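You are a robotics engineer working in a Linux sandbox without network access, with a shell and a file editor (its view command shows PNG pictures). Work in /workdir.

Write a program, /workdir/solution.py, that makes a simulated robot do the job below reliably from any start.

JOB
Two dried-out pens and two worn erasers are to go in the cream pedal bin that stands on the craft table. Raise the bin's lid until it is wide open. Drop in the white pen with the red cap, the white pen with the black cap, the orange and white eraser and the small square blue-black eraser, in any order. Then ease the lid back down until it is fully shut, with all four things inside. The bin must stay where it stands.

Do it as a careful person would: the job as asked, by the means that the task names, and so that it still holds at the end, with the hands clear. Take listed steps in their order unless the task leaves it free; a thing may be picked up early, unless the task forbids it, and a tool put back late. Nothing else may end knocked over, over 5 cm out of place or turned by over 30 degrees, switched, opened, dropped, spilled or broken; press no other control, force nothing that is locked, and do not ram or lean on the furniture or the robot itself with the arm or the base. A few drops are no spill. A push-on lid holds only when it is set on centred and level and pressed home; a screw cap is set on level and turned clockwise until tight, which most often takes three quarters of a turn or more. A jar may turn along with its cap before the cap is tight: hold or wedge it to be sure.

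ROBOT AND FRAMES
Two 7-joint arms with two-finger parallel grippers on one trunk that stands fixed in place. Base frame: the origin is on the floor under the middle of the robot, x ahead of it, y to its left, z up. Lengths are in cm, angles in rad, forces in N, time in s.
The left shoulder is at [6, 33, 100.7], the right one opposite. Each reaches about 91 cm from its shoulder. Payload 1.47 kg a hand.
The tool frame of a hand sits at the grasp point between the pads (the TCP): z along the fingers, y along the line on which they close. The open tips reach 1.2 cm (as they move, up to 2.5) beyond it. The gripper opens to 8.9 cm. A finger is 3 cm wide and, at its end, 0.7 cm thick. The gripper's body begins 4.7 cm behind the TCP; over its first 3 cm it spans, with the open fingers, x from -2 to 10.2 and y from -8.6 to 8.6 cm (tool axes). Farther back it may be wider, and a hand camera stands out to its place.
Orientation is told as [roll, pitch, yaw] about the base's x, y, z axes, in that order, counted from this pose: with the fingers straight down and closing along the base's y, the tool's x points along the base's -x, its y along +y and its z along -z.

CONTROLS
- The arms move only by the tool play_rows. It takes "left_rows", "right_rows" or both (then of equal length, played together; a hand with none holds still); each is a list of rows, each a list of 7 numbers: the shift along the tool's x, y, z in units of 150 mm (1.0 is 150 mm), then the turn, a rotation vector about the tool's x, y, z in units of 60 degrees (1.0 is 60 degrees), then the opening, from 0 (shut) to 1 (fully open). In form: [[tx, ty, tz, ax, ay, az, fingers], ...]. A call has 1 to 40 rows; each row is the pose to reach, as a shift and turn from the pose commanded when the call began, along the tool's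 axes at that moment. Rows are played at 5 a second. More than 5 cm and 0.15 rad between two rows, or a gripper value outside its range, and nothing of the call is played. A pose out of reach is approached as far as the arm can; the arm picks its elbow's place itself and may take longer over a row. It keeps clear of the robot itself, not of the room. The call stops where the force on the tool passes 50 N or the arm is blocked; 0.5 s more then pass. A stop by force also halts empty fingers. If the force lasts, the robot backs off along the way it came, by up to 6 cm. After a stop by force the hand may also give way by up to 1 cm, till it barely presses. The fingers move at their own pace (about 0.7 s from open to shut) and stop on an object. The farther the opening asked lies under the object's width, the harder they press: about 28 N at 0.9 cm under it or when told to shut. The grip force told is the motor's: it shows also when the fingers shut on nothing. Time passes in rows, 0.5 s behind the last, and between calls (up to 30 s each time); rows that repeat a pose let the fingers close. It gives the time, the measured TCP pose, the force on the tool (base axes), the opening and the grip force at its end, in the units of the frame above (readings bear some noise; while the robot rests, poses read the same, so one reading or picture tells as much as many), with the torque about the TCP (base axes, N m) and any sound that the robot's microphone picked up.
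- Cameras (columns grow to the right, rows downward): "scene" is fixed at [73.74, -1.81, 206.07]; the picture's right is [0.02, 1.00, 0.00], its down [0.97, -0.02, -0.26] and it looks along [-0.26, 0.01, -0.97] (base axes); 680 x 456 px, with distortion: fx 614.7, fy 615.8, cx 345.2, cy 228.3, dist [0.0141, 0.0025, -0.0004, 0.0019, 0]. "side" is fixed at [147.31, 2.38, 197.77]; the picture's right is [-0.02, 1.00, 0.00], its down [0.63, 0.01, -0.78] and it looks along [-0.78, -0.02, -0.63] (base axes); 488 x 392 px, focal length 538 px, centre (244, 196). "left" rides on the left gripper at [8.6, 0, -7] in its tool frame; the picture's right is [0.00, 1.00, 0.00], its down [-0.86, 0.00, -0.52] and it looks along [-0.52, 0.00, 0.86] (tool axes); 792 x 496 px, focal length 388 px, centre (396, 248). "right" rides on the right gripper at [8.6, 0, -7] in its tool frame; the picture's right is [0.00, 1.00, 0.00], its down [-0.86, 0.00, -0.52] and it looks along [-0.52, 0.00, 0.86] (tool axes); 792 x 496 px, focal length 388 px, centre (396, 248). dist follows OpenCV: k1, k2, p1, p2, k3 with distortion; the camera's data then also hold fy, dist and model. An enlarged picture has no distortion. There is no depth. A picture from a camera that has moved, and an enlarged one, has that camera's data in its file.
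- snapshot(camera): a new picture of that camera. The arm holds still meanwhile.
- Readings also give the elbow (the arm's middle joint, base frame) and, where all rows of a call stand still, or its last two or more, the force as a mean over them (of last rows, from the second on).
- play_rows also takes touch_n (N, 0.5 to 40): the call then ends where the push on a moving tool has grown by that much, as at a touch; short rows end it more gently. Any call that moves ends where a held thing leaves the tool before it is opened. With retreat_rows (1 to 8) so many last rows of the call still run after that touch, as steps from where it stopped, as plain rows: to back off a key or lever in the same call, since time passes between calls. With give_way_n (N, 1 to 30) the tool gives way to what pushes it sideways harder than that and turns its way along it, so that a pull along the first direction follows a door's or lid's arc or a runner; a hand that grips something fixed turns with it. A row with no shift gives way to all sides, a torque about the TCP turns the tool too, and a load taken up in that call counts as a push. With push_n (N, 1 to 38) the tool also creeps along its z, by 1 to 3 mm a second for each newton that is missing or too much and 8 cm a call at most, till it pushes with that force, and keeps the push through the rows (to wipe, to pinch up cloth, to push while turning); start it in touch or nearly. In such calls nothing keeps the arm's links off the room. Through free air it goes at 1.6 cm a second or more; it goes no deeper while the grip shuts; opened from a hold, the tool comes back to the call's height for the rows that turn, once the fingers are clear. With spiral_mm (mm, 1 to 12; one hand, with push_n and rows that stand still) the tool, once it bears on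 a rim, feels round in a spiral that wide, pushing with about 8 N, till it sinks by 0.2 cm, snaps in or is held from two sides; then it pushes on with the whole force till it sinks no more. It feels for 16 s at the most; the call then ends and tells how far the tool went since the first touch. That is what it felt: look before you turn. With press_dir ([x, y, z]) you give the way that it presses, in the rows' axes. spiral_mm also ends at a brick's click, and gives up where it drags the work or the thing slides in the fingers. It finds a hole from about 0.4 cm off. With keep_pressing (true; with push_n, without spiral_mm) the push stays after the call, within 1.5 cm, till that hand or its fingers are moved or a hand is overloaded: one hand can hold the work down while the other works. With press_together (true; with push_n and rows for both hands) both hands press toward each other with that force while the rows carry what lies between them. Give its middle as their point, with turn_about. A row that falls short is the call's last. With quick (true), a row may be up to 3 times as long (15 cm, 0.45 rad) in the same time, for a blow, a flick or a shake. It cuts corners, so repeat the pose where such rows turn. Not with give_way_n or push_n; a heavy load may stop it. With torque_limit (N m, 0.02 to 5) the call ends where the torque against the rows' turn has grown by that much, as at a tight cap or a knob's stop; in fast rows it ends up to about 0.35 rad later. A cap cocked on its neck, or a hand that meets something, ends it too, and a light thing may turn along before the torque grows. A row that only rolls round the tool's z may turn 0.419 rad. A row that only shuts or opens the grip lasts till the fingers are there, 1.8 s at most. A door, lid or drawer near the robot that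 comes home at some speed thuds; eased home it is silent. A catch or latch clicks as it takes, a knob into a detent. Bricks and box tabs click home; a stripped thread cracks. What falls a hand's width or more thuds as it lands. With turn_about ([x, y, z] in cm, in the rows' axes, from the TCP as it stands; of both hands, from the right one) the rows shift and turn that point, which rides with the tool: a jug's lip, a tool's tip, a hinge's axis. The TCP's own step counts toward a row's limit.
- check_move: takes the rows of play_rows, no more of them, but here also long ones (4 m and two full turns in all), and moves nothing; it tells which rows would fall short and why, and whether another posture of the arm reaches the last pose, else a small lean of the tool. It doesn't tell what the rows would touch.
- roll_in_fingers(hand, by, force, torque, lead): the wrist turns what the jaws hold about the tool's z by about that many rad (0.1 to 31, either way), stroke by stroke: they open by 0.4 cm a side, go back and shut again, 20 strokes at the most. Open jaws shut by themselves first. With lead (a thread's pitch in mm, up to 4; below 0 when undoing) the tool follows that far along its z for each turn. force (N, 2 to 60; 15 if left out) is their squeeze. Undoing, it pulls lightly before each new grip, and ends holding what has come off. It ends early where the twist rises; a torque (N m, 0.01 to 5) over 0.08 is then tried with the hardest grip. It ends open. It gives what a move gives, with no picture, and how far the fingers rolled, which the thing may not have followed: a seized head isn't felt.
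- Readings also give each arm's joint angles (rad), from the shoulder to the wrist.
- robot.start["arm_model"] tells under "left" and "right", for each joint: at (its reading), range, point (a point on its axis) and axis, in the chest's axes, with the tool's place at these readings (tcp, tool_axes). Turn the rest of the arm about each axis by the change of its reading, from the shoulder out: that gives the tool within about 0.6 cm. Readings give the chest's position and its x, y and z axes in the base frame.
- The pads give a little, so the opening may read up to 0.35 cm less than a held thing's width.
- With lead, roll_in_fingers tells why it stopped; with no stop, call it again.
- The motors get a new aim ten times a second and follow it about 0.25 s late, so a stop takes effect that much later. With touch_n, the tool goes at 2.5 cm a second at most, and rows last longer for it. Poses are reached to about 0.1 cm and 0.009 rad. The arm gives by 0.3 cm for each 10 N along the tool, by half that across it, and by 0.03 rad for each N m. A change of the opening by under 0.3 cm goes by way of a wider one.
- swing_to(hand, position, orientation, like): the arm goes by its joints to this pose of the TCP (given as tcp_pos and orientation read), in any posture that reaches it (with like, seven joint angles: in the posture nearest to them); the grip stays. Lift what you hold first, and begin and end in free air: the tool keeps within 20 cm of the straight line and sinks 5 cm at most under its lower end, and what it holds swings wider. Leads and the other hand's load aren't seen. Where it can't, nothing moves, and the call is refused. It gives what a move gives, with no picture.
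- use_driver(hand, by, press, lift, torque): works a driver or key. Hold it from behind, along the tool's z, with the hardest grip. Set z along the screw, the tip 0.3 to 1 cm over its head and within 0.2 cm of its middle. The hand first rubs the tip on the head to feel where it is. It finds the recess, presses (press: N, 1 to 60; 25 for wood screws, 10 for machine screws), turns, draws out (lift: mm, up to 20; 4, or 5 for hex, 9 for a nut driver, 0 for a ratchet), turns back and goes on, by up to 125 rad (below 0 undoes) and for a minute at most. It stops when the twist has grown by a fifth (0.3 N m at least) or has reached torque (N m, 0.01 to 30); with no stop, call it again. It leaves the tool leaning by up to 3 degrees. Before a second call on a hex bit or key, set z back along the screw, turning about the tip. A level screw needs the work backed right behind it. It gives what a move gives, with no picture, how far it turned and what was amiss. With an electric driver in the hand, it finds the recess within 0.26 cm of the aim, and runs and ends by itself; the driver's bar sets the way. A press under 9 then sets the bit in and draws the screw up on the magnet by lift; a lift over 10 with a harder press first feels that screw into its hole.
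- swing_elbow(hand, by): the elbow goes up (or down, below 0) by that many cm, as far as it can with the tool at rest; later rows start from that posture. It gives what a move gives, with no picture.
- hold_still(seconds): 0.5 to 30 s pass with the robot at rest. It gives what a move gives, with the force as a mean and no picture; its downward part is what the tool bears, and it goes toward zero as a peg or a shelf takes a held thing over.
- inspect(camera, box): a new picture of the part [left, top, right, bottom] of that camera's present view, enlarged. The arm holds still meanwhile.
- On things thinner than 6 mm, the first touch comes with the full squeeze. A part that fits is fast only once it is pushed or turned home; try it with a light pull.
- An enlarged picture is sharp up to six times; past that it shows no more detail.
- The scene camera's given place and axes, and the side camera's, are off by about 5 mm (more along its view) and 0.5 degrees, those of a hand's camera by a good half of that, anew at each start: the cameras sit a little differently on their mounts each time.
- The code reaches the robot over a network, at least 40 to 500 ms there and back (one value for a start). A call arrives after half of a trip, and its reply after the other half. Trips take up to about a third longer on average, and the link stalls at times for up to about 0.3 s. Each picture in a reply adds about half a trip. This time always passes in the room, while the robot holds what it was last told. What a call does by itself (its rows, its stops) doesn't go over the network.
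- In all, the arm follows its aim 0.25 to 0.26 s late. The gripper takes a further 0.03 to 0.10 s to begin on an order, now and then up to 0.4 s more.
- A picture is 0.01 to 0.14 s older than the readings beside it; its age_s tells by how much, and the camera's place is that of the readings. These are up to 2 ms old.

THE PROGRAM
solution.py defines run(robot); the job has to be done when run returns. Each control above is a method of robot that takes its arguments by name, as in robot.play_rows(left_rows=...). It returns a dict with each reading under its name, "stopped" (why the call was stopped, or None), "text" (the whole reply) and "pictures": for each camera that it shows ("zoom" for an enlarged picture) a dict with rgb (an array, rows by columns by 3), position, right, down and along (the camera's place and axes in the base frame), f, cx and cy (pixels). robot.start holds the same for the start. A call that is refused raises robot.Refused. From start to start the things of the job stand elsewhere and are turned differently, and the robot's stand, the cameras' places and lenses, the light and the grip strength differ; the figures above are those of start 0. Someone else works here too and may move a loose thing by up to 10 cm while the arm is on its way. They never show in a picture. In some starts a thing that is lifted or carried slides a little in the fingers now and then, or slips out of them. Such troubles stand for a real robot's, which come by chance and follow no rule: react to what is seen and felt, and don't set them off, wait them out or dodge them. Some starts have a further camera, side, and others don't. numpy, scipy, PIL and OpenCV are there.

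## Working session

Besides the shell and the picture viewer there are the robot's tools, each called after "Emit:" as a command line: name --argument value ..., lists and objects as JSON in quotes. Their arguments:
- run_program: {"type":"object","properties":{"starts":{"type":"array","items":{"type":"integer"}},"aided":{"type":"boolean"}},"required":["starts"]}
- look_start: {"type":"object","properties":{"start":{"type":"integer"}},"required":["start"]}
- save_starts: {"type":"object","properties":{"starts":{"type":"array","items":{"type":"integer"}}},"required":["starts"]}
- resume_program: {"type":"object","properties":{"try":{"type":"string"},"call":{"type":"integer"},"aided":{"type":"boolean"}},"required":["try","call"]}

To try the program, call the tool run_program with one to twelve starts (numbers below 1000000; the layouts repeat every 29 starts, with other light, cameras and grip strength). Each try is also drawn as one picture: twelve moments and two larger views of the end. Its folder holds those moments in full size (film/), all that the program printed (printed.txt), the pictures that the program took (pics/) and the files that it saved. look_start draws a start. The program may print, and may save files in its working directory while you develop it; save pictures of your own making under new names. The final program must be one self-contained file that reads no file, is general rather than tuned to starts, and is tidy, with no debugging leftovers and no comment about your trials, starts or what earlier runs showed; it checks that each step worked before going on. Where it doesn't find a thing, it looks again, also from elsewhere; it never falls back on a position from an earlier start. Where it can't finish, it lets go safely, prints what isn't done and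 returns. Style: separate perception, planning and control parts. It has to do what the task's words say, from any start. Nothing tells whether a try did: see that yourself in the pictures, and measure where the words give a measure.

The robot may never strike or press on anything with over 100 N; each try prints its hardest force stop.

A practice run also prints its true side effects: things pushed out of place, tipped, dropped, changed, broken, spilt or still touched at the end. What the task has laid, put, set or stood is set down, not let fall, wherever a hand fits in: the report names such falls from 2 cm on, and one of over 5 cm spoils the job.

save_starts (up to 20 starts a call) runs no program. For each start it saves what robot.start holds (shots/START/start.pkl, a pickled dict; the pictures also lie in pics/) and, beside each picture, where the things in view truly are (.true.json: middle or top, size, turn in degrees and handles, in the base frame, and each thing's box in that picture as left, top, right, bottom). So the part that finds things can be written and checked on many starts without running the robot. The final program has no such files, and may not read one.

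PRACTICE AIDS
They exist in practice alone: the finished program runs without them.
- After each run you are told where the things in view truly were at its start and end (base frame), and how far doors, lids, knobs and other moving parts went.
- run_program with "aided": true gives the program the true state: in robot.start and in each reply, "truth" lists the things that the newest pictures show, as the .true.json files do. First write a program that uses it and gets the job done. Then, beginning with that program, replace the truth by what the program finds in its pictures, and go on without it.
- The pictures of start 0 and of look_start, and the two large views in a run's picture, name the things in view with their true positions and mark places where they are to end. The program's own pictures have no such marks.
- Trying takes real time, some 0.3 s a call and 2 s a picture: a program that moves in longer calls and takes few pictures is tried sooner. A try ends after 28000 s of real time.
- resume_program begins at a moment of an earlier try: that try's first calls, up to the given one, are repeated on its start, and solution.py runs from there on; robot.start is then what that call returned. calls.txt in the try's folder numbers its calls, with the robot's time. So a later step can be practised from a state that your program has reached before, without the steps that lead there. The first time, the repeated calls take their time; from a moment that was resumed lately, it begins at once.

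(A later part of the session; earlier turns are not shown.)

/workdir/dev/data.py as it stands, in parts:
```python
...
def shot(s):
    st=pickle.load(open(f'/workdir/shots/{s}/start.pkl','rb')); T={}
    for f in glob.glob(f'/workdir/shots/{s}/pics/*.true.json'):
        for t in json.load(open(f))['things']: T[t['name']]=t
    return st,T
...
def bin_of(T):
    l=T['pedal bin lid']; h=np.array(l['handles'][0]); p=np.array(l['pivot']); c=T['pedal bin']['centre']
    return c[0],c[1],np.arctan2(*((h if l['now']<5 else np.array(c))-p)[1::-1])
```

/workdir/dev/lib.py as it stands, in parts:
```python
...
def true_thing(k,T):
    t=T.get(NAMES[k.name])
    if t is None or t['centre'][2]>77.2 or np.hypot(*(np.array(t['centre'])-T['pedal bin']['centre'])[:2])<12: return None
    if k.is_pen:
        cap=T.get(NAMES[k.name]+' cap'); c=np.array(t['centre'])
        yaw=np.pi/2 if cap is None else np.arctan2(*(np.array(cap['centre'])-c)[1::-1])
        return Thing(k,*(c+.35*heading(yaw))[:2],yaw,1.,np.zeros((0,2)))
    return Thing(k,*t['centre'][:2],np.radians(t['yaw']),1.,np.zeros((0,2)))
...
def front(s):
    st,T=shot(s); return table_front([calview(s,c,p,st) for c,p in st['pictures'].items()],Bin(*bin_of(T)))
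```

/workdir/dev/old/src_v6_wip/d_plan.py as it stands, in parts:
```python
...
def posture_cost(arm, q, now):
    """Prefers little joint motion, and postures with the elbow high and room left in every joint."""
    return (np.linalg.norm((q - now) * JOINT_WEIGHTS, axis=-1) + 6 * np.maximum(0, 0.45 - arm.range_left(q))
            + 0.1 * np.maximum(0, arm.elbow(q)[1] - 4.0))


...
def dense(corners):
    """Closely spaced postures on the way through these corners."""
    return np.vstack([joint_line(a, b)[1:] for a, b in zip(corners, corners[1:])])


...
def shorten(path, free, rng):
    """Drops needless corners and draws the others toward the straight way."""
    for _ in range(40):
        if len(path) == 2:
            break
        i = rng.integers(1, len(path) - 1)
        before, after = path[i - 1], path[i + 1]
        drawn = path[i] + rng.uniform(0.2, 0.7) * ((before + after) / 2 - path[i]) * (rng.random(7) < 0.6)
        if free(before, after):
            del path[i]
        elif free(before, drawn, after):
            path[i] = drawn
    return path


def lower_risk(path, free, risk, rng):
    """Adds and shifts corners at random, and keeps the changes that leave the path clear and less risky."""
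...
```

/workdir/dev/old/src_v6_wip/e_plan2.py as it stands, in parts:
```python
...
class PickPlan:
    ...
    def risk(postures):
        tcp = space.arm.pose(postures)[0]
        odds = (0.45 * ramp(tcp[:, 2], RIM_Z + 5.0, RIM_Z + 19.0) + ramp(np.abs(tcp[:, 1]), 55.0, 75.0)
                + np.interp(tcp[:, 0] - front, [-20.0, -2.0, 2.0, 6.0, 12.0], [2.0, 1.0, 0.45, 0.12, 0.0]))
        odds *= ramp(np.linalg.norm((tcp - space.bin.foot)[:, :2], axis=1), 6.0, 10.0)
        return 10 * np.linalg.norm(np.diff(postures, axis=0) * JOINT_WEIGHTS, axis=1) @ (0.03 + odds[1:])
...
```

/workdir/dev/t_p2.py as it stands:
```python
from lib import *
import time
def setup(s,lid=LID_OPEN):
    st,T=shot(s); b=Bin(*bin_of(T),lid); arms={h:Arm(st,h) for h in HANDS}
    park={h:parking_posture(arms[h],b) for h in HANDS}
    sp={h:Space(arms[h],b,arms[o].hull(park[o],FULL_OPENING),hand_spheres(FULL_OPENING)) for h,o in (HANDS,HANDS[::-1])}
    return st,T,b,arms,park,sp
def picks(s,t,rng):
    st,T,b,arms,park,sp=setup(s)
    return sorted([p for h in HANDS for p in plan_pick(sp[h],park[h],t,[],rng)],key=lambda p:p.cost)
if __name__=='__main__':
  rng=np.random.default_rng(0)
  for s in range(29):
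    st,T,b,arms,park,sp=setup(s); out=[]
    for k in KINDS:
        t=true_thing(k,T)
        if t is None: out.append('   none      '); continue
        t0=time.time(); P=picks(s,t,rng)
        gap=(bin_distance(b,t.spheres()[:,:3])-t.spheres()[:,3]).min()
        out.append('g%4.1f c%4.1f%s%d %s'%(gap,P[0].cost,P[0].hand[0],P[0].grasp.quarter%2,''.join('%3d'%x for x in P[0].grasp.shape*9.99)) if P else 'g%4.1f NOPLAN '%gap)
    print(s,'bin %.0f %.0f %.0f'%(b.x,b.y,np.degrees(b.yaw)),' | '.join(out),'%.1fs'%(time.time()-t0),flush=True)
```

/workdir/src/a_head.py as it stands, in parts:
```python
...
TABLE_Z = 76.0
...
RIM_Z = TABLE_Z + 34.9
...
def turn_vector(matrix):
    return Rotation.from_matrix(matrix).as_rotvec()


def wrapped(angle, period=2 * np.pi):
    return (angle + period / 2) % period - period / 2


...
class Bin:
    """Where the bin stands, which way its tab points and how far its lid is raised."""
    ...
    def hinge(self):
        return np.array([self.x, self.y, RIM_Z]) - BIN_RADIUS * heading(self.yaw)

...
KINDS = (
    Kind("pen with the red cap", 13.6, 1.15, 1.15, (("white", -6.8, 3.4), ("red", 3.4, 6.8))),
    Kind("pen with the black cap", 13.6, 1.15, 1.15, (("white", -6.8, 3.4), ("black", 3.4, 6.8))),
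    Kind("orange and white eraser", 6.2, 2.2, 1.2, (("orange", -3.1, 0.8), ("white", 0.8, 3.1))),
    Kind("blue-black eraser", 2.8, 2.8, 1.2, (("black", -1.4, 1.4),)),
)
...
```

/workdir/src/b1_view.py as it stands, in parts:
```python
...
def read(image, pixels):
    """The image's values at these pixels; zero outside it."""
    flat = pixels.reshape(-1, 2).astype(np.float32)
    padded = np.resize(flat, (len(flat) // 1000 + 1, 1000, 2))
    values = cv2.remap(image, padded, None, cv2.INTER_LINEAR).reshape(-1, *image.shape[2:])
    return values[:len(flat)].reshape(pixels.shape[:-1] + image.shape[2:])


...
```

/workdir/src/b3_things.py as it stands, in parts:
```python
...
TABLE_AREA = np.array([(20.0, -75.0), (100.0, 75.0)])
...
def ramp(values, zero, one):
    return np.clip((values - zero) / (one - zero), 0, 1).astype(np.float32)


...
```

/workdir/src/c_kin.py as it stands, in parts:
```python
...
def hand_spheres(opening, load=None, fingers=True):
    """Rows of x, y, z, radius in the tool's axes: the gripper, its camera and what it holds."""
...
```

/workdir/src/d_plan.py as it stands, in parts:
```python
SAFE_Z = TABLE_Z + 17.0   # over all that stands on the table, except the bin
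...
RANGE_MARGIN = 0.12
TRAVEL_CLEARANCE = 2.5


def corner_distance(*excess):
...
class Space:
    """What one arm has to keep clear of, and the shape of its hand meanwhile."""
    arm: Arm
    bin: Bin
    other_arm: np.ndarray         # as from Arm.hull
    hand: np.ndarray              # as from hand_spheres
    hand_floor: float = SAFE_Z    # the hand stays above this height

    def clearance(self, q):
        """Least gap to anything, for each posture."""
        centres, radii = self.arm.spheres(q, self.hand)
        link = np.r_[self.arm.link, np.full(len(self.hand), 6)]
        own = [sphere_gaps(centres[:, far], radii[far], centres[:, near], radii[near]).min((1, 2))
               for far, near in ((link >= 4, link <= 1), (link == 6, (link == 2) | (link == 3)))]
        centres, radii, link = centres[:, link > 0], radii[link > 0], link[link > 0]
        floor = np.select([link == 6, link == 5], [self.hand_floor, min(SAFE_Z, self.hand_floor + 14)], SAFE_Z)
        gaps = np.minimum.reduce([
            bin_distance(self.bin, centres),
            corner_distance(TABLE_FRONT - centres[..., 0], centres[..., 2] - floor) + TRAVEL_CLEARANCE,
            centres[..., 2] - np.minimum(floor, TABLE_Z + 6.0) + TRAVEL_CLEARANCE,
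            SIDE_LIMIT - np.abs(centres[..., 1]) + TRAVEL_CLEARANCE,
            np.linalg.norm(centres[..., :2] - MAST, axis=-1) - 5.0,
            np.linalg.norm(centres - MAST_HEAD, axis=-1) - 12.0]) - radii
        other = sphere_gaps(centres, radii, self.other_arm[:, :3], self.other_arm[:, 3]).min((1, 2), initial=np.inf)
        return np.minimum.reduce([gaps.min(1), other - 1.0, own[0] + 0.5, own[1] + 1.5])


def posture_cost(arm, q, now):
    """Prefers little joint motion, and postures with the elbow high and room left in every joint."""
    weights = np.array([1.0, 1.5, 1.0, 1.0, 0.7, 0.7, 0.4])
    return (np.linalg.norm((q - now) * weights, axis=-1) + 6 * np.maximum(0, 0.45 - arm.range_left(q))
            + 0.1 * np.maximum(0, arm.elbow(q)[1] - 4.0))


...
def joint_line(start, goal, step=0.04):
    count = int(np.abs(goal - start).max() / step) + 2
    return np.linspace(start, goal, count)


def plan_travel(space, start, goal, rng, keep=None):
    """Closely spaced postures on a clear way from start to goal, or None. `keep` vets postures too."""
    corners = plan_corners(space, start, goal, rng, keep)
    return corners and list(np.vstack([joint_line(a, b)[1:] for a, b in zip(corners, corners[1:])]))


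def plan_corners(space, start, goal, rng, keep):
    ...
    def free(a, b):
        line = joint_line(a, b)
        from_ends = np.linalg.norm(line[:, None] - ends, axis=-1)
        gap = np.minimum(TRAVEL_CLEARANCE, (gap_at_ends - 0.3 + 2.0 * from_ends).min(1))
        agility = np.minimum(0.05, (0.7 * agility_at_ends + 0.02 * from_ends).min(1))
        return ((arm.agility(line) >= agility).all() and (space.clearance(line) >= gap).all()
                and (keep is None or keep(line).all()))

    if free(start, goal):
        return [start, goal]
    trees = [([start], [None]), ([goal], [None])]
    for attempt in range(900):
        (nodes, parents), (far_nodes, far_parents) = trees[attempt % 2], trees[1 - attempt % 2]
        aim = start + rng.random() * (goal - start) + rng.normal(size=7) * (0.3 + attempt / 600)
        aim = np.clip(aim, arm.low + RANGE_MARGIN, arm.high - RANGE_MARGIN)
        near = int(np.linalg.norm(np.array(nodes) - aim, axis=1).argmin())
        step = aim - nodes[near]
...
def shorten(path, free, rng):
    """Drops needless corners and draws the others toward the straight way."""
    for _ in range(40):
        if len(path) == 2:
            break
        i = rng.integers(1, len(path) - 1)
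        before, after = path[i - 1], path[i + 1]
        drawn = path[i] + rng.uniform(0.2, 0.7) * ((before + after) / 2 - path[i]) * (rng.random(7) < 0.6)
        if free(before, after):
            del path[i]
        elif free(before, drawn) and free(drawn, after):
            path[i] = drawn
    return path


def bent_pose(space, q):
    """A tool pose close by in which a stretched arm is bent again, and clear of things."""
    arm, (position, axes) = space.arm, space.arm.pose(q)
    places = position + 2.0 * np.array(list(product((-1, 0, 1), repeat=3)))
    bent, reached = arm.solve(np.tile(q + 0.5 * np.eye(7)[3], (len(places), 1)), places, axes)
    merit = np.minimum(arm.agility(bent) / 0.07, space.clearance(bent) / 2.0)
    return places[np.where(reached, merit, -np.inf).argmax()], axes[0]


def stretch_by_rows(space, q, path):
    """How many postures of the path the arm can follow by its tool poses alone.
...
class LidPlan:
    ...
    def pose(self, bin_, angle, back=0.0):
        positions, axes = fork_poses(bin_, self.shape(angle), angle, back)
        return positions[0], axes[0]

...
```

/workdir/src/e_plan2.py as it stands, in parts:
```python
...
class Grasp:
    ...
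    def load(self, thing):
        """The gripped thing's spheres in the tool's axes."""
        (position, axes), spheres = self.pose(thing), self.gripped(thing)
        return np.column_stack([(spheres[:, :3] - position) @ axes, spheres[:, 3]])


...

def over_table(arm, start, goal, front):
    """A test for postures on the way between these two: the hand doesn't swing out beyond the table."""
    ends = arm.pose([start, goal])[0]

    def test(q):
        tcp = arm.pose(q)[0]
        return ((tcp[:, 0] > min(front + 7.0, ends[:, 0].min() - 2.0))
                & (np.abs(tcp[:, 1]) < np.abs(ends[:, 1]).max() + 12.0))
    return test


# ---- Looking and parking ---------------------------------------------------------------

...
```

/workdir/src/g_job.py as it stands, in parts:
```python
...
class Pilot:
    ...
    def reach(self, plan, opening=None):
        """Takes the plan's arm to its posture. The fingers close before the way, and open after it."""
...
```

```bash
cd /workdir; python - <<'E'
def rep(f,a,b):
    s=open('src/'+f).read(); assert s.count(a)==1,(f,a); open('src/'+f,'w').write(s.replace(a,b))
def between(f,a,z,b):
    s=open('src/'+f).read(); i=s.index(a); j=s.index(z,i); open('src/'+f,'w').write(s[:i]+b+s[j:])
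rep('d_plan.py','''TRAVEL_CLEARANCE = 2.5
''','''TRAVEL_CLEARANCE = 2.5
JOINT_WEIGHTS = np.array([1.0, 1.5, 1.0, 1.0, 0.7, 0.7, 0.4])
''')
rep('d_plan.py','''    weights = np.array([1.0, 1.5, 1.0, 1.0, 0.7, 0.7, 0.4])
    return (np.linalg.norm((q - now) * weights, axis=-1)''','''    return (np.linalg.norm((q - now) * JOINT_WEIGHTS, axis=-1)''')
between('d_plan.py','def plan_travel(','    if free(start, goal):','''def dense(route):
    """Closely spaced postures on a route, which is a list of corner postures."""
    return np.vstack([joint_line(a, b)[1:] for a, b in zip(route, route[1:])])


def way_test(space, start, goal, slack=0.0):
    """A test of whether the way through some corners is free. Near tight ends it asks for less room."""
    arm, ends = space.arm, np.array([start, goal])
    gap_at_ends, agility_at_ends = space.clearance(ends), arm.agility(ends)

    def free(*corners):
        line = dense(corners)
        from_ends = np.linalg.norm(line[:, None] - ends, axis=-1)
        gap = np.minimum(TRAVEL_CLEARANCE, (gap_at_ends - 0.3 + 2.0 * from_ends).min(1))
        agility = np.minimum(0.05, (0.7 * agility_at_ends + 0.02 * from_ends).min(1))
        return ((arm.agility(line) >= agility * (1 - slack)).all()
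                and (space.clearance(line) >= gap - slack * TRAVEL_CLEARANCE).all())
    return free


def plan_route(space, start, goal, rng):
    """A free route from start to goal, found by growing a random tree from either end; or None."""
    arm, free = space.arm, way_test(space, start, goal)
''')
rep('d_plan.py','elif free(before, drawn) and free(drawn, after):','elif free(before, drawn, after):')
rep('d_plan.py','''def bent_pose(''','''def lower_risk(space, route, risk, rng):
    """Adds and shifts corners at random, and keeps the changes that leave the route free and less risky."""
    arm, free, least = space.arm, way_test(space, route[0], route[-1]), risk(route)
    for _ in range(TRIES):
        i = rng.integers(1, len(route))
        kept = i + (i < len(route) - 1 and (len(route) > 4 or rng.random() < 0.8))
        corner = route[i] if kept > i else (route[i - 1] + route[i]) / 2
        corner = corner + rng.uniform(0.02, SPREAD) * rng.normal(size=7) * (rng.random(7) < 0.6)
        changed = [*route[:i], np.clip(corner, arm.low + RANGE_MARGIN, arm.high - RANGE_MARGIN), *route[kept:]]
        rating = risk(changed)
        if rating < least - 0.01 * (len(changed) - len(route)) and free(*changed[i - 1:i + 2]):
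            route, least = changed, rating
    return route


TRIES, SPREAD = 300, 0.3


def bent_pose(''')
between('e_plan2.py','def over_table(','# ---- Looking and parking','''def fall_odds(bin_, front, places):
    """The odds that a thing which falls from these places bounces off the table or out of reach."""
    x, y, z = places.T
    scatter = 1.0 + 0.17 * np.maximum(0, z - TABLE_Z) + np.maximum(0, z - RIM_Z)
    room = np.array([x - front, TABLE_AREA[1, 0] - 8.0 - x, TABLE_AREA[1, 1] - np.abs(y)])
    beside_mouth = ramp(np.hypot(x - bin_.x, y - bin_.y), 6.0, 10.0)
    return beside_mouth * (1 / (1 + np.exp(1.7 * room / scatter))).sum(0)


def carry_risk(space, front, route):
    """How long a loaded hand is on this route, weighed by what a slip there would risk."""
    postures = dense(route)
    steps = np.linalg.norm(np.diff(postures, axis=0) * JOINT_WEIGHTS, axis=1)
    return 10 * steps @ (0.03 + fall_odds(space.bin, front, space.arm.pose(postures[1:])[0]))


''')
E
cat > dev/t_r5.py <<'E'
"""carry routes: t_r5.py PART TAG ; plans x drops with the optimiser, judged by a simulated execution"""
from t_p2 import *
import lib
from functools import partial
def executed(space,f,route):
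    """exposure in rows x odds, rows, stops, top z"""
    arm=space.arm; path=list(dense(route)); q=route[0]; expo=rows=stops=0; top=0
    while path:
        n=max(1,stretch_by_rows(space,q,path)); X,A=arm.pose(np.vstack([q,path[:n]]))
        r=np.maximum(np.linalg.norm(np.diff(X,axis=0),axis=1)/4,np.linalg.norm(turn_vector(A[1:]@A[:-1].transpose(0,2,1)),axis=1)/.125)+.05
        o=fall_odds(space.bin,f,X[1:]); expo+=r@o+o[-1]*12; rows+=r.sum()+12; stops+=1; top=max(top,(X[:,2]*(np.linalg.norm((X-space.bin.foot)[:,:2],axis=1)>8)).max())
        q=path[n-1]; path=path[n:]
    return expo,rows,stops,top
if __name__=='__main__':
  part=int(sys.argv[1]); tag=sys.argv[2]; out=[]
  for s in range(part,29,2):
    st,T,b,arms,park,sp=setup(s); rng=np.random.default_rng(s); f=front(s)
    for k in KINDS[::3]+KINDS[1:3]:
        t=true_thing(k,T); R={}
        for i,p in enumerate(picks(s,t,rng)):
            space=replace(sp[p.hand],hand=hand_spheres(p.grasp.thinnest,p.grasp.load(t))); rk=partial(carry_risk,space,f)
            for j,d in enumerate(p.drops):
                t0=time.time(); r0=plan_route(space,p.posture,d.posture,rng); t1=time.time()
                if r0 is None: R[i,j]=None; continue
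                r1=lower_risk(space,r0,rk,rng)
                R[i,j]=dict(hand=p.hand,cost=p.cost-p.drops[0].cost,drop=d.cost,risk0=rk(r0),risk=rk(r1),raw=executed(space,f,r0),opt=executed(space,f,r1),t=(t1-t0,time.time()-t1),z=d.entry[2])
            if R[i,0] and R[i,0]['risk']<1.0: break
        out.append((s,k.name,R))
  pickle.dump(out,open('/tmp/r5_%s_%d.pkl'%(tag,part),'wb'))
E
cat > dev/t_r5s.py <<'E'
import pickle,sys,numpy as np
O=sum((pickle.load(open('/tmp/r5_%s_%d.pkl'%(sys.argv[1],p),'rb')) for p in (0,1)),[])
def show(name,sel,key):
    a=np.array([x[key] for x in sel]); print('%-14s expo %.2f'%(name,a[:,0].mean()),np.percentile(a[:,0],[50,75,90,100]).round(1),'rows %.0f stops %.2f top'%tuple(a[:,1:3].mean(0)),np.percentile(a[:,3],[50,90,100]).round(),'cost %.2f+%.2f'%(np.mean([x['cost'] for x in sel]),np.mean([x['drop'] for x in sel])))
V=[{k:v for k,v in R.items() if v} for s,k,R in O]; print('no route',sum(not v for v in V)); V=[v for v in V if v]
first=[v[min(v)] for v in V]; show('first raw',first,'raw'); show('first opt',first,'opt')
for nd in (1,2,4):
  for w in (.5,1,2):
    show('drops%d w%.1f'%(nd,w),[min((x for k,x in v.items() if k[1]<nd or k==min(v)),key=lambda x:x['cost']+x['drop']+w*x['risk']) for v in V],'opt')
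show('oracle',[min(v.values(),key=lambda x:x['opt'][0]) for v in V],'opt')
print('time',np.percentile([x['t'] for v in V for x in v.values()],[50,90,100],axis=0).round(1).T.tolist(),'entry z',np.percentile([x['z'] for x in first],[10,50,90,100]).round())
E
cd dev; export OMP_NUM_THREADS=1; (timeout 570 python t_r5.py 0 a & timeout 570 python t_r5.py 1 a; wait); python t_r5s.py a
```

```text
no route 0
first raw      expo 4.06 [ 1.2  5.9 10.5 33.9] rows 35 stops 1.31 top [121. 145. 154.] cost 1.14+1.64
first opt      expo 2.20 [ 0.7  3.   6.4 13.9] rows 39 stops 1.34 top [120. 145. 152.] cost 1.14+1.64
drops1 w0.5    expo 1.70 [ 0.6  1.8  5.6 10. ] rows 37 stops 1.28 top [120. 144. 161.] cost 1.09+1.77
drops1 w1.0    expo 1.67 [ 0.6  1.8  5.5 10. ] rows 37 stops 1.26 top [120. 144. 161.] cost 1.08+1.82
drops1 w2.0    expo 1.62 [ 0.6  1.7  5.2 10. ] rows 36 stops 1.25 top [119. 144. 161.] cost 1.07+1.86
drops2 w0.5    expo 1.61 [0.6 1.8 5.3 8.5] rows 37 stops 1.27 top [120. 145. 161.] cost 1.08+1.79
drops2 w1.0    expo 1.54 [0.6 1.7 5.1 8.5] rows 37 stops 1.26 top [119. 144. 161.] cost 1.07+1.84
drops2 w2.0    expo 1.50 [0.6 1.6 5.1 8.5] rows 36 stops 1.24 top [119. 143. 161.] cost 1.07+1.91
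drops4 w0.5    expo 1.52 [0.6 1.8 5.1 8.6] rows 37 stops 1.25 top [120. 145. 154.] cost 1.08+1.81
drops4 w1.0    expo 1.48 [0.6 1.6 5.  8.5] rows 36 stops 1.24 top [119. 145. 154.] cost 1.05+1.90
drops4 w2.0    expo 1.42 [0.6 1.3 5.  8.5] rows 36 stops 1.22 top [119. 145. 154.] cost 1.06+1.98
oracle         expo 1.18 [0.4 1.2 3.8 7. ] rows 36 stops 1.22 top [119. 125. 151.] cost 1.30+2.18
time [[0.2, 0.3, 0.9], [0.2, 0.3, 0.8]] entry z [115. 116. 121. 122.]
```

```bash
cd /workdir/dev; cat > t_r5w.py <<'E'
from t_p2 import *
O=sum((pickle.load(open('/tmp/r5_%s_%d.pkl'%(sys.argv[1],p),'rb')) for p in (0,1)),[])
rows=[]
for s,k,R in O:
    v=[x for x in R.values() if x]; x=min(v,key=lambda x:x['cost']+x['drop']+1.5*x['risk']); best=min(v,key=lambda x:x['opt'][0])
    T=shot(s)[1]; b=Bin(*bin_of(T)); t=true_thing(next(kk for kk in KINDS if kk.name==k),T)
    rows.append((x['opt'][0],'s%d %s bin %.0f,%.0f hinge@%.0f front %.0f thing %.0f,%.0f %s expo %.1f top %.0f stops %d risk %.1f | best %.1f top %.0f %s'%(s,k[-9:],b.x,b.y,np.degrees(wrapped(b.yaw+np.pi)),front(s),t.x,t.y,x['hand'][0],x['opt'][0],x['opt'][3],x['opt'][2],x['risk'],best['opt'][0],best['opt'][3],''.join(sorted({y['hand'][0] for y in v})))))
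for r in sorted(rows)[::-1][:26]: print(r[1])
E
python t_r5w.py a
```

```text
s19 ck eraser bin 58,7 hinge@-92 front 49 thing 66,-30 r expo 8.5 top 149 stops 2 risk 6.2 | best 7.0 top 145 r
s25 e red cap bin 57,-12 hinge@93 front 39 thing 46,17 l expo 6.7 top 151 stops 1 risk 5.4 | best 6.7 top 151 lr
s19 black cap bin 58,7 hinge@-92 front 49 thing 57,-14 r expo 6.7 top 148 stops 1 risk 4.3 | best 6.7 top 148 r
s25 te eraser bin 57,-12 hinge@93 front 39 thing 61,30 l expo 6.5 top 147 stops 3 risk 4.8 | best 6.5 top 147 lr
s24 black cap bin 46,6 hinge@-71 front 29 thing 37,-19 r expo 6.2 top 154 stops 1 risk 4.0 | best 4.3 top 121 lr
s27 te eraser bin 59,3 hinge@87 front 34 thing 51,28 l expo 5.7 top 145 stops 1 risk 4.3 | best 3.0 top 127 lr
s11 e red cap bin 56,-14 hinge@99 front 29 thing 36,22 r expo 5.6 top 150 stops 1 risk 3.9 | best 2.1 top 120 lr
s11 te eraser bin 56,-14 hinge@99 front 29 thing 46,8 r expo 5.6 top 148 stops 1 risk 3.9 | best 5.6 top 148 lr
s18 te eraser bin 48,-1 hinge@82 front 29 thing 48,40 l expo 5.5 top 148 stops 1 risk 4.2 | best 5.3 top 128 lr
s18 e red cap bin 48,-1 hinge@82 front 29 thing 36,27 l expo 5.4 top 145 stops 1 risk 4.0 | best 3.9 top 119 lr
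s23 te eraser bin 53,-1 hinge@88 front 29 thing 47,16 l expo 5.1 top 145 stops 1 risk 3.9 | best 2.7 top 123 lr
s6 e red cap bin 51,-5 hinge@99 front 29 thing 36,22 l expo 5.0 top 149 stops 1 risk 4.2 | best 5.0 top 149 lr
s21 ck eraser bin 53,6 hinge@-83 front 29 thing 44,-23 r expo 5.0 top 147 stops 1 risk 3.7 | best 2.5 top 120 lr
s4 te eraser bin 51,-0 hinge@90 front 24 thing 41,34 l expo 5.0 top 144 stops 2 risk 3.9 | best 3.8 top 130 lr
s22 ck eraser bin 44,5 hinge@-92 front 29 thing 50,-34 r expo 4.8 top 141 stops 1 risk 4.0 | best 4.6 top 146 lr
s24 ck eraser bin 46,6 hinge@-71 front 29 thing 46,-35 r expo 4.7 top 148 stops 1 risk 3.4 | best 4.7 top 148 lr
s22 black cap bin 44,5 hinge@-92 front 29 thing 37,-19 r expo 4.1 top 143 stops 1 risk 3.2 | best 4.1 top 143 lr
s6 te eraser bin 51,-5 hinge@99 front 29 thing 32,-1 r expo 3.2 top 119 stops 1 risk 3.6 | best 3.2 top 119 lr
s4 e red cap bin 51,-0 hinge@90 front 24 thing 31,27 r expo 3.0 top 124 stops 1 risk 3.1 | best 1.9 top 120 lr
s12 te eraser bin 54,-2 hinge@78 front 29 thing 47,26 r expo 3.0 top 122 stops 1 risk 2.8 | best 2.9 top 122 lr
s27 e red cap bin 59,3 hinge@87 front 34 thing 41,32 r expo 2.9 top 125 stops 1 risk 3.1 | best 2.3 top 119 lr
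s23 e red cap bin 53,-1 hinge@88 front 29 thing 36,27 l expo 2.5 top 123 stops 1 risk 3.4 | best 2.5 top 123 lr
s12 e red cap bin 54,-2 hinge@78 front 29 thing 36,22 r expo 2.0 top 127 stops 1 risk 2.4 | best 1.8 top 121 lr
s13 black cap bin 50,-1 hinge@-83 front 24 thing 32,-24 r expo 2.0 top 120 stops 1 risk 2.1 | best 1.7 top 123 lr
s13 ck eraser bin 50,-1 hinge@-83 front 24 thing 36,-36 r expo 1.8 top 120 stops 1 risk 2.9 | best 1.8 top 120 lr
s16 ck eraser bin 65,-5 hinge@0 front 39 thing 45,-14 l expo 1.6 top 118 stops 1 risk 1.3 | best 1.2 top 119 lr
```

```bash
cd /workdir; python - <<'E'
def rep(f,a,b):
    s=open('src/'+f).read(); assert s.count(a)==1,(f,a); open('src/'+f,'w').write(s.replace(a,b))
rep('d_plan.py','''    hand_floor: float = SAFE_Z    # the hand stays above this height
''','''    hand_floor: float = SAFE_Z    # the hand stays above this height
    load_ceiling: float = np.inf  # and what it holds under this one
''')
rep('d_plan.py','''        return np.minimum.reduce([gaps.min(1), other - 1.0, own[0] + 0.5, own[1] + 1.5])
''','''        headroom = self.load_ceiling - centres[:, -1, 2] + TRAVEL_CLEARANCE
        return np.minimum.reduce([gaps.min(1), other - 1.0, own[0] + 0.5, own[1] + 1.5, headroom])
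''')
s=open('dev/t_r5.py').read()
s=s.replace("for j,d in enumerate(p.drops):","for j,(d,ceil) in enumerate(product(p.drops,(RIM_Z+13,np.inf))):")
s=s.replace("r0=plan_route(space,p.posture","r0=plan_route(replace(space,load_ceiling=ceil),p.posture")
s=s.replace("if r0 is None: R[i,j]=None; continue","if r0 is None: R[i,j]=None; FAIL.append(t1-t0); continue").replace("out=[]","out=[]; FAIL=[]")
s=s.replace("z=d.entry[2])\n","z=d.entry[2])\n                if R[i,j]['risk']<1.0: break\n")
s=s.replace("if R[i,0] and R[i,0]['risk']<1.0: break","if any(v and v['risk']<1.5 for v in R.values()): break")
s+="  print(len(FAIL),np.mean(FAIL))\n"
open('dev/t_r5.py','w').write(s)
E
sed -i 's/for nd in (1,2,4)/for nd in (2,4,8)/' dev/t_r5s.py
cd dev; export OMP_NUM_THREADS=1; time (python t_r5.py 0 b & python t_r5.py 1 b; wait); python t_r5s.py b; python t_r5w.py b | head -18
```

```text
8 0.8849872052669525
11 0.904837044802579
no route 0
first raw      expo 4.89 [ 1.3  4.9 13.6 54.6] rows 37 stops 1.43 top [120. 124. 145.] cost 1.15+1.64
first opt      expo 3.20 [ 0.7  3.2  8.9 36.5] rows 40 stops 1.41 top [119. 124. 146.] cost 1.15+1.64
drops2 w0.5    expo 1.68 [ 0.5  1.9  4.7 19.5] rows 38 stops 1.34 top [119. 145. 151.] cost 1.09+1.77
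drops2 w1.0    expo 1.59 [ 0.5  1.7  5.  11.5] rows 38 stops 1.35 top [119. 145. 153.] cost 1.08+1.82
drops2 w2.0    expo 1.58 [ 0.5  1.7  5.  11.5] rows 38 stops 1.35 top [119. 145. 153.] cost 1.12+1.82
drops4 w0.5    expo 1.71 [ 0.5  2.   5.1 19.5] rows 38 stops 1.36 top [119. 145. 153.] cost 1.10+1.77
drops4 w1.0    expo 1.52 [0.5 2.  5.  9.9] rows 39 stops 1.37 top [119. 145. 153.] cost 1.09+1.83
drops4 w2.0    expo 1.43 [0.5 1.8 4.8 9.9] rows 38 stops 1.36 top [119. 144. 153.] cost 1.15+1.83
drops8 w0.5    expo 1.63 [ 0.5  1.8  5.1 19.5] rows 38 stops 1.34 top [119. 145. 151.] cost 1.10+1.76
drops8 w1.0    expo 1.40 [0.5 1.8 4.8 8.3] rows 38 stops 1.31 top [119. 144. 153.] cost 1.09+1.84
drops8 w2.0    expo 1.27 [0.5 1.2 4.  7.7] rows 36 stops 1.27 top [119. 130. 153.] cost 1.15+1.89
oracle         expo 1.12 [0.5 1.2 3.1 7.7] rows 36 stops 1.27 top [119. 122. 151.] cost 1.30+2.01
time [[0.2, 0.5, 1.1], [0.2, 0.3, 0.6]] entry z [115. 116. 121. 121.]
s19 ck eraser bin 58,7 hinge@-92 front 49 thing 66,-30 r expo 7.7 top 151 stops 1 risk 4.7 | best 7.7 top 151 r
s18 e red cap bin 48,-1 hinge@82 front 29 thing 36,27 l expo 7.3 top 151 stops 2 risk 5.3 | best 3.8 top 119 lr
s19 black cap bin 58,7 hinge@-92 front 49 thing 57,-14 r expo 7.1 top 147 stops 1 risk 4.6 | best 7.1 top 147 r
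s25 e red cap bin 57,-12 hinge@93 front 39 thing 46,17 l expo 7.1 top 148 stops 1 risk 5.1 | best 6.2 top 129 lr
s6 e red cap bin 51,-5 hinge@99 front 29 thing 36,22 l expo 6.6 top 153 stops 1 risk 5.4 | best 4.5 top 120 lr
s25 te eraser bin 57,-12 hinge@93 front 39 thing 61,30 l expo 5.8 top 147 stops 1 risk 3.8 | best 5.8 top 147 lr
s11 te eraser bin 56,-14 hinge@99 front 29 thing 46,8 r expo 5.5 top 152 stops 1 risk 3.8 | best 4.1 top 118 lr
s22 black cap bin 44,5 hinge@-92 front 29 thing 37,-19 r expo 5.2 top 147 stops 1 risk 4.1 | best 5.2 top 147 lr
s24 black cap bin 46,6 hinge@-71 front 29 thing 37,-19 r expo 5.2 top 143 stops 1 risk 4.6 | best 3.7 top 120 lr
s24 ck eraser bin 46,6 hinge@-71 front 29 thing 46,-35 r expo 5.1 top 144 stops 1 risk 4.0 | best 4.2 top 124 lr
s23 te eraser bin 53,-1 hinge@88 front 29 thing 47,16 l expo 5.0 top 146 stops 1 risk 3.4 | best 2.7 top 118 lr
s18 te eraser bin 48,-1 hinge@82 front 29 thing 48,40 l expo 4.5 top 145 stops 2 risk 3.6 | best 4.4 top 121 lr
s6 te eraser bin 51,-5 hinge@99 front 29 thing 32,-1 r expo 4.2 top 122 stops 1 risk 3.0 | best 3.1 top 122 lr
s22 ck eraser bin 44,5 hinge@-92 front 29 thing 50,-34 r expo 3.1 top 135 stops 3 risk 3.6 | best 3.1 top 135 lr
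s11 e red cap bin 56,-14 hinge@99 front 29 thing 36,22 r expo 3.1 top 119 stops 1 risk 4.7 | best 2.1 top 121 lr
s23 e red cap bin 53,-1 hinge@88 front 29 thing 36,27 l expo 2.4 top 121 stops 1 risk 2.9 | best 2.4 top 121 lr
s21 black cap bin 53,6 hinge@-83 front 29 thing 37,-19 r expo 2.2 top 121 stops 1 risk 2.7 | best 2.2 top 119 lr
s12 e red cap bin 54,-2 hinge@78 front 29 thing 36,22 r expo 2.2 top 120 stops 1 risk 2.3 | best 1.5 top 120 lr
real	7m49.205s
user	14m54.113s
sys	0m7.429s
```

```bash
cd /workdir; md5sum solution.py dev/old/solution_v8.py; diff -r dev/old/src_v8 src
```

```text
7ee0e6ec121bb5661e14f5833a648b05  solution.py
7ee0e6ec121bb5661e14f5833a648b05  dev/old/solution_v8.py
diff -r dev/old/src_v8/d_plan.py src/d_plan.py
9a10
> JOINT_WEIGHTS = np.array([1.0, 1.5, 1.0, 1.0, 0.7, 0.7, 0.4])
52a54
>     load_ceiling: float = np.inf  # and what it holds under this one
70c72,73
<         return np.minimum.reduce([gaps.min(1), other - 1.0, own[0] + 0.5, own[1] + 1.5])
---
>         headroom = self.load_ceiling - centres[:, -1, 2] + TRAVEL_CLEARANCE
>         return np.minimum.reduce([gaps.min(1), other - 1.0, own[0] + 0.5, own[1] + 1.5, headroom])
75,76c78
<     weights = np.array([1.0, 1.5, 1.0, 1.0, 0.7, 0.7, 0.4])
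<     return (np.linalg.norm((q - now) * weights, axis=-1) + 6 * np.maximum(0, 0.45 - arm.range_left(q))
---
>     return (np.linalg.norm((q - now) * JOINT_WEIGHTS, axis=-1) + 6 * np.maximum(0, 0.45 - arm.range_left(q))
104,107c106,108
< def plan_travel(space, start, goal, rng, keep=None):
<     """Closely spaced postures on a clear way from start to goal, or None. `keep` vets postures too."""
<     corners = plan_corners(space, start, goal, rng, keep)
<     return corners and list(np.vstack([joint_line(a, b)[1:] for a, b in zip(corners, corners[1:])]))
---
> def dense(route):
>     """Closely spaced postures on a route, which is a list of corner postures."""
>     return np.vstack([joint_line(a, b)[1:] for a, b in zip(route, route[1:])])
110,111c111,112
< def plan_corners(space, start, goal, rng, keep):
<     """Corners of a clear path by the joints, found by growing a random tree from either end."""
---
> def way_test(space, start, goal, slack=0.0):
>     """A test of whether the way through some corners is free. Near tight ends it asks for less room."""
115,116c116,117
<     def free(a, b):
<         line = joint_line(a, b)
---
>     def free(*corners):
>         line = dense(corners)
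120,121c121,123
<         return ((arm.agility(line) >= agility).all() and (space.clearance(line) >= gap).all()
<                 and (keep is None or keep(line).all()))
---
>         return ((arm.agility(line) >= agility * (1 - slack)).all()
>                 and (space.clearance(line) >= gap - slack * TRAVEL_CLEARANCE).all())
>     return free
122a125,128
> 
> def plan_route(space, start, goal, rng):
>     """A free route from start to goal, found by growing a random tree from either end; or None."""
>     arm, free = space.arm, way_test(space, start, goal)
163c169
<         elif free(before, drawn) and free(drawn, after):
---
>         elif free(before, drawn, after):
165a172,189
> 
> 
> def lower_risk(space, route, risk, rng):
>     """Adds and shifts corners at random, and keeps the changes that leave the route free and less risky."""
>     arm, free, least = space.arm, way_test(space, route[0], route[-1]), risk(route)
>     for _ in range(TRIES):
>         i = rng.integers(1, len(route))
>         kept = i + (i < len(route) - 1 and (len(route) > 4 or rng.random() < 0.8))
>         corner = route[i] if kept > i else (route[i - 1] + route[i]) / 2
>         corner = corner + rng.uniform(0.02, SPREAD) * rng.normal(size=7) * (rng.random(7) < 0.6)
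>         changed = [*route[:i], np.clip(corner, arm.low + RANGE_MARGIN, arm.high - RANGE_MARGIN), *route[kept:]]
>         rating = risk(changed)
>         if rating < least - 0.01 * (len(changed) - len(route)) and free(*changed[i - 1:i + 2]):
>             route, least = changed, rating
>     return route
> 
> 
> TRIES, SPREAD = 300, 0.3
diff -r dev/old/src_v8/e_plan2.py src/e_plan2.py
201,203c201,207
< def over_table(arm, start, goal, front):
<     """A test for postures on the way between these two: the hand doesn't swing out beyond the table."""
<     ends = arm.pose([start, goal])[0]
---
> def fall_odds(bin_, front, places):
>     """The odds that a thing which falls from these places bounces off the table or out of reach."""
>     x, y, z = places.T
>     scatter = 1.0 + 0.17 * np.maximum(0, z - TABLE_Z) + np.maximum(0, z - RIM_Z)
>     room = np.array([x - front, TABLE_AREA[1, 0] - 8.0 - x, TABLE_AREA[1, 1] - np.abs(y)])
>     beside_mouth = ramp(np.hypot(x - bin_.x, y - bin_.y), 6.0, 10.0)
>     return beside_mouth * (1 / (1 + np.exp(1.7 * room / scatter))).sum(0)
205,209c209,214
<     def test(q):
<         tcp = arm.pose(q)[0]
<         return ((tcp[:, 0] > min(front + 7.0, ends[:, 0].min() - 2.0))
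<                 & (np.abs(tcp[:, 1]) < np.abs(ends[:, 1]).max() + 12.0))
<     return test
---
> 
> def carry_risk(space, front, route):
>     """How long a loaded hand is on this route, weighed by what a slip there would risk."""
>     postures = dense(route)
>     steps = np.linalg.norm(np.diff(postures, axis=0) * JOINT_WEIGHTS, axis=1)
>     return 10 * steps @ (0.03 + fall_odds(space.bin, front, space.arm.pose(postures[1:])[0]))
```

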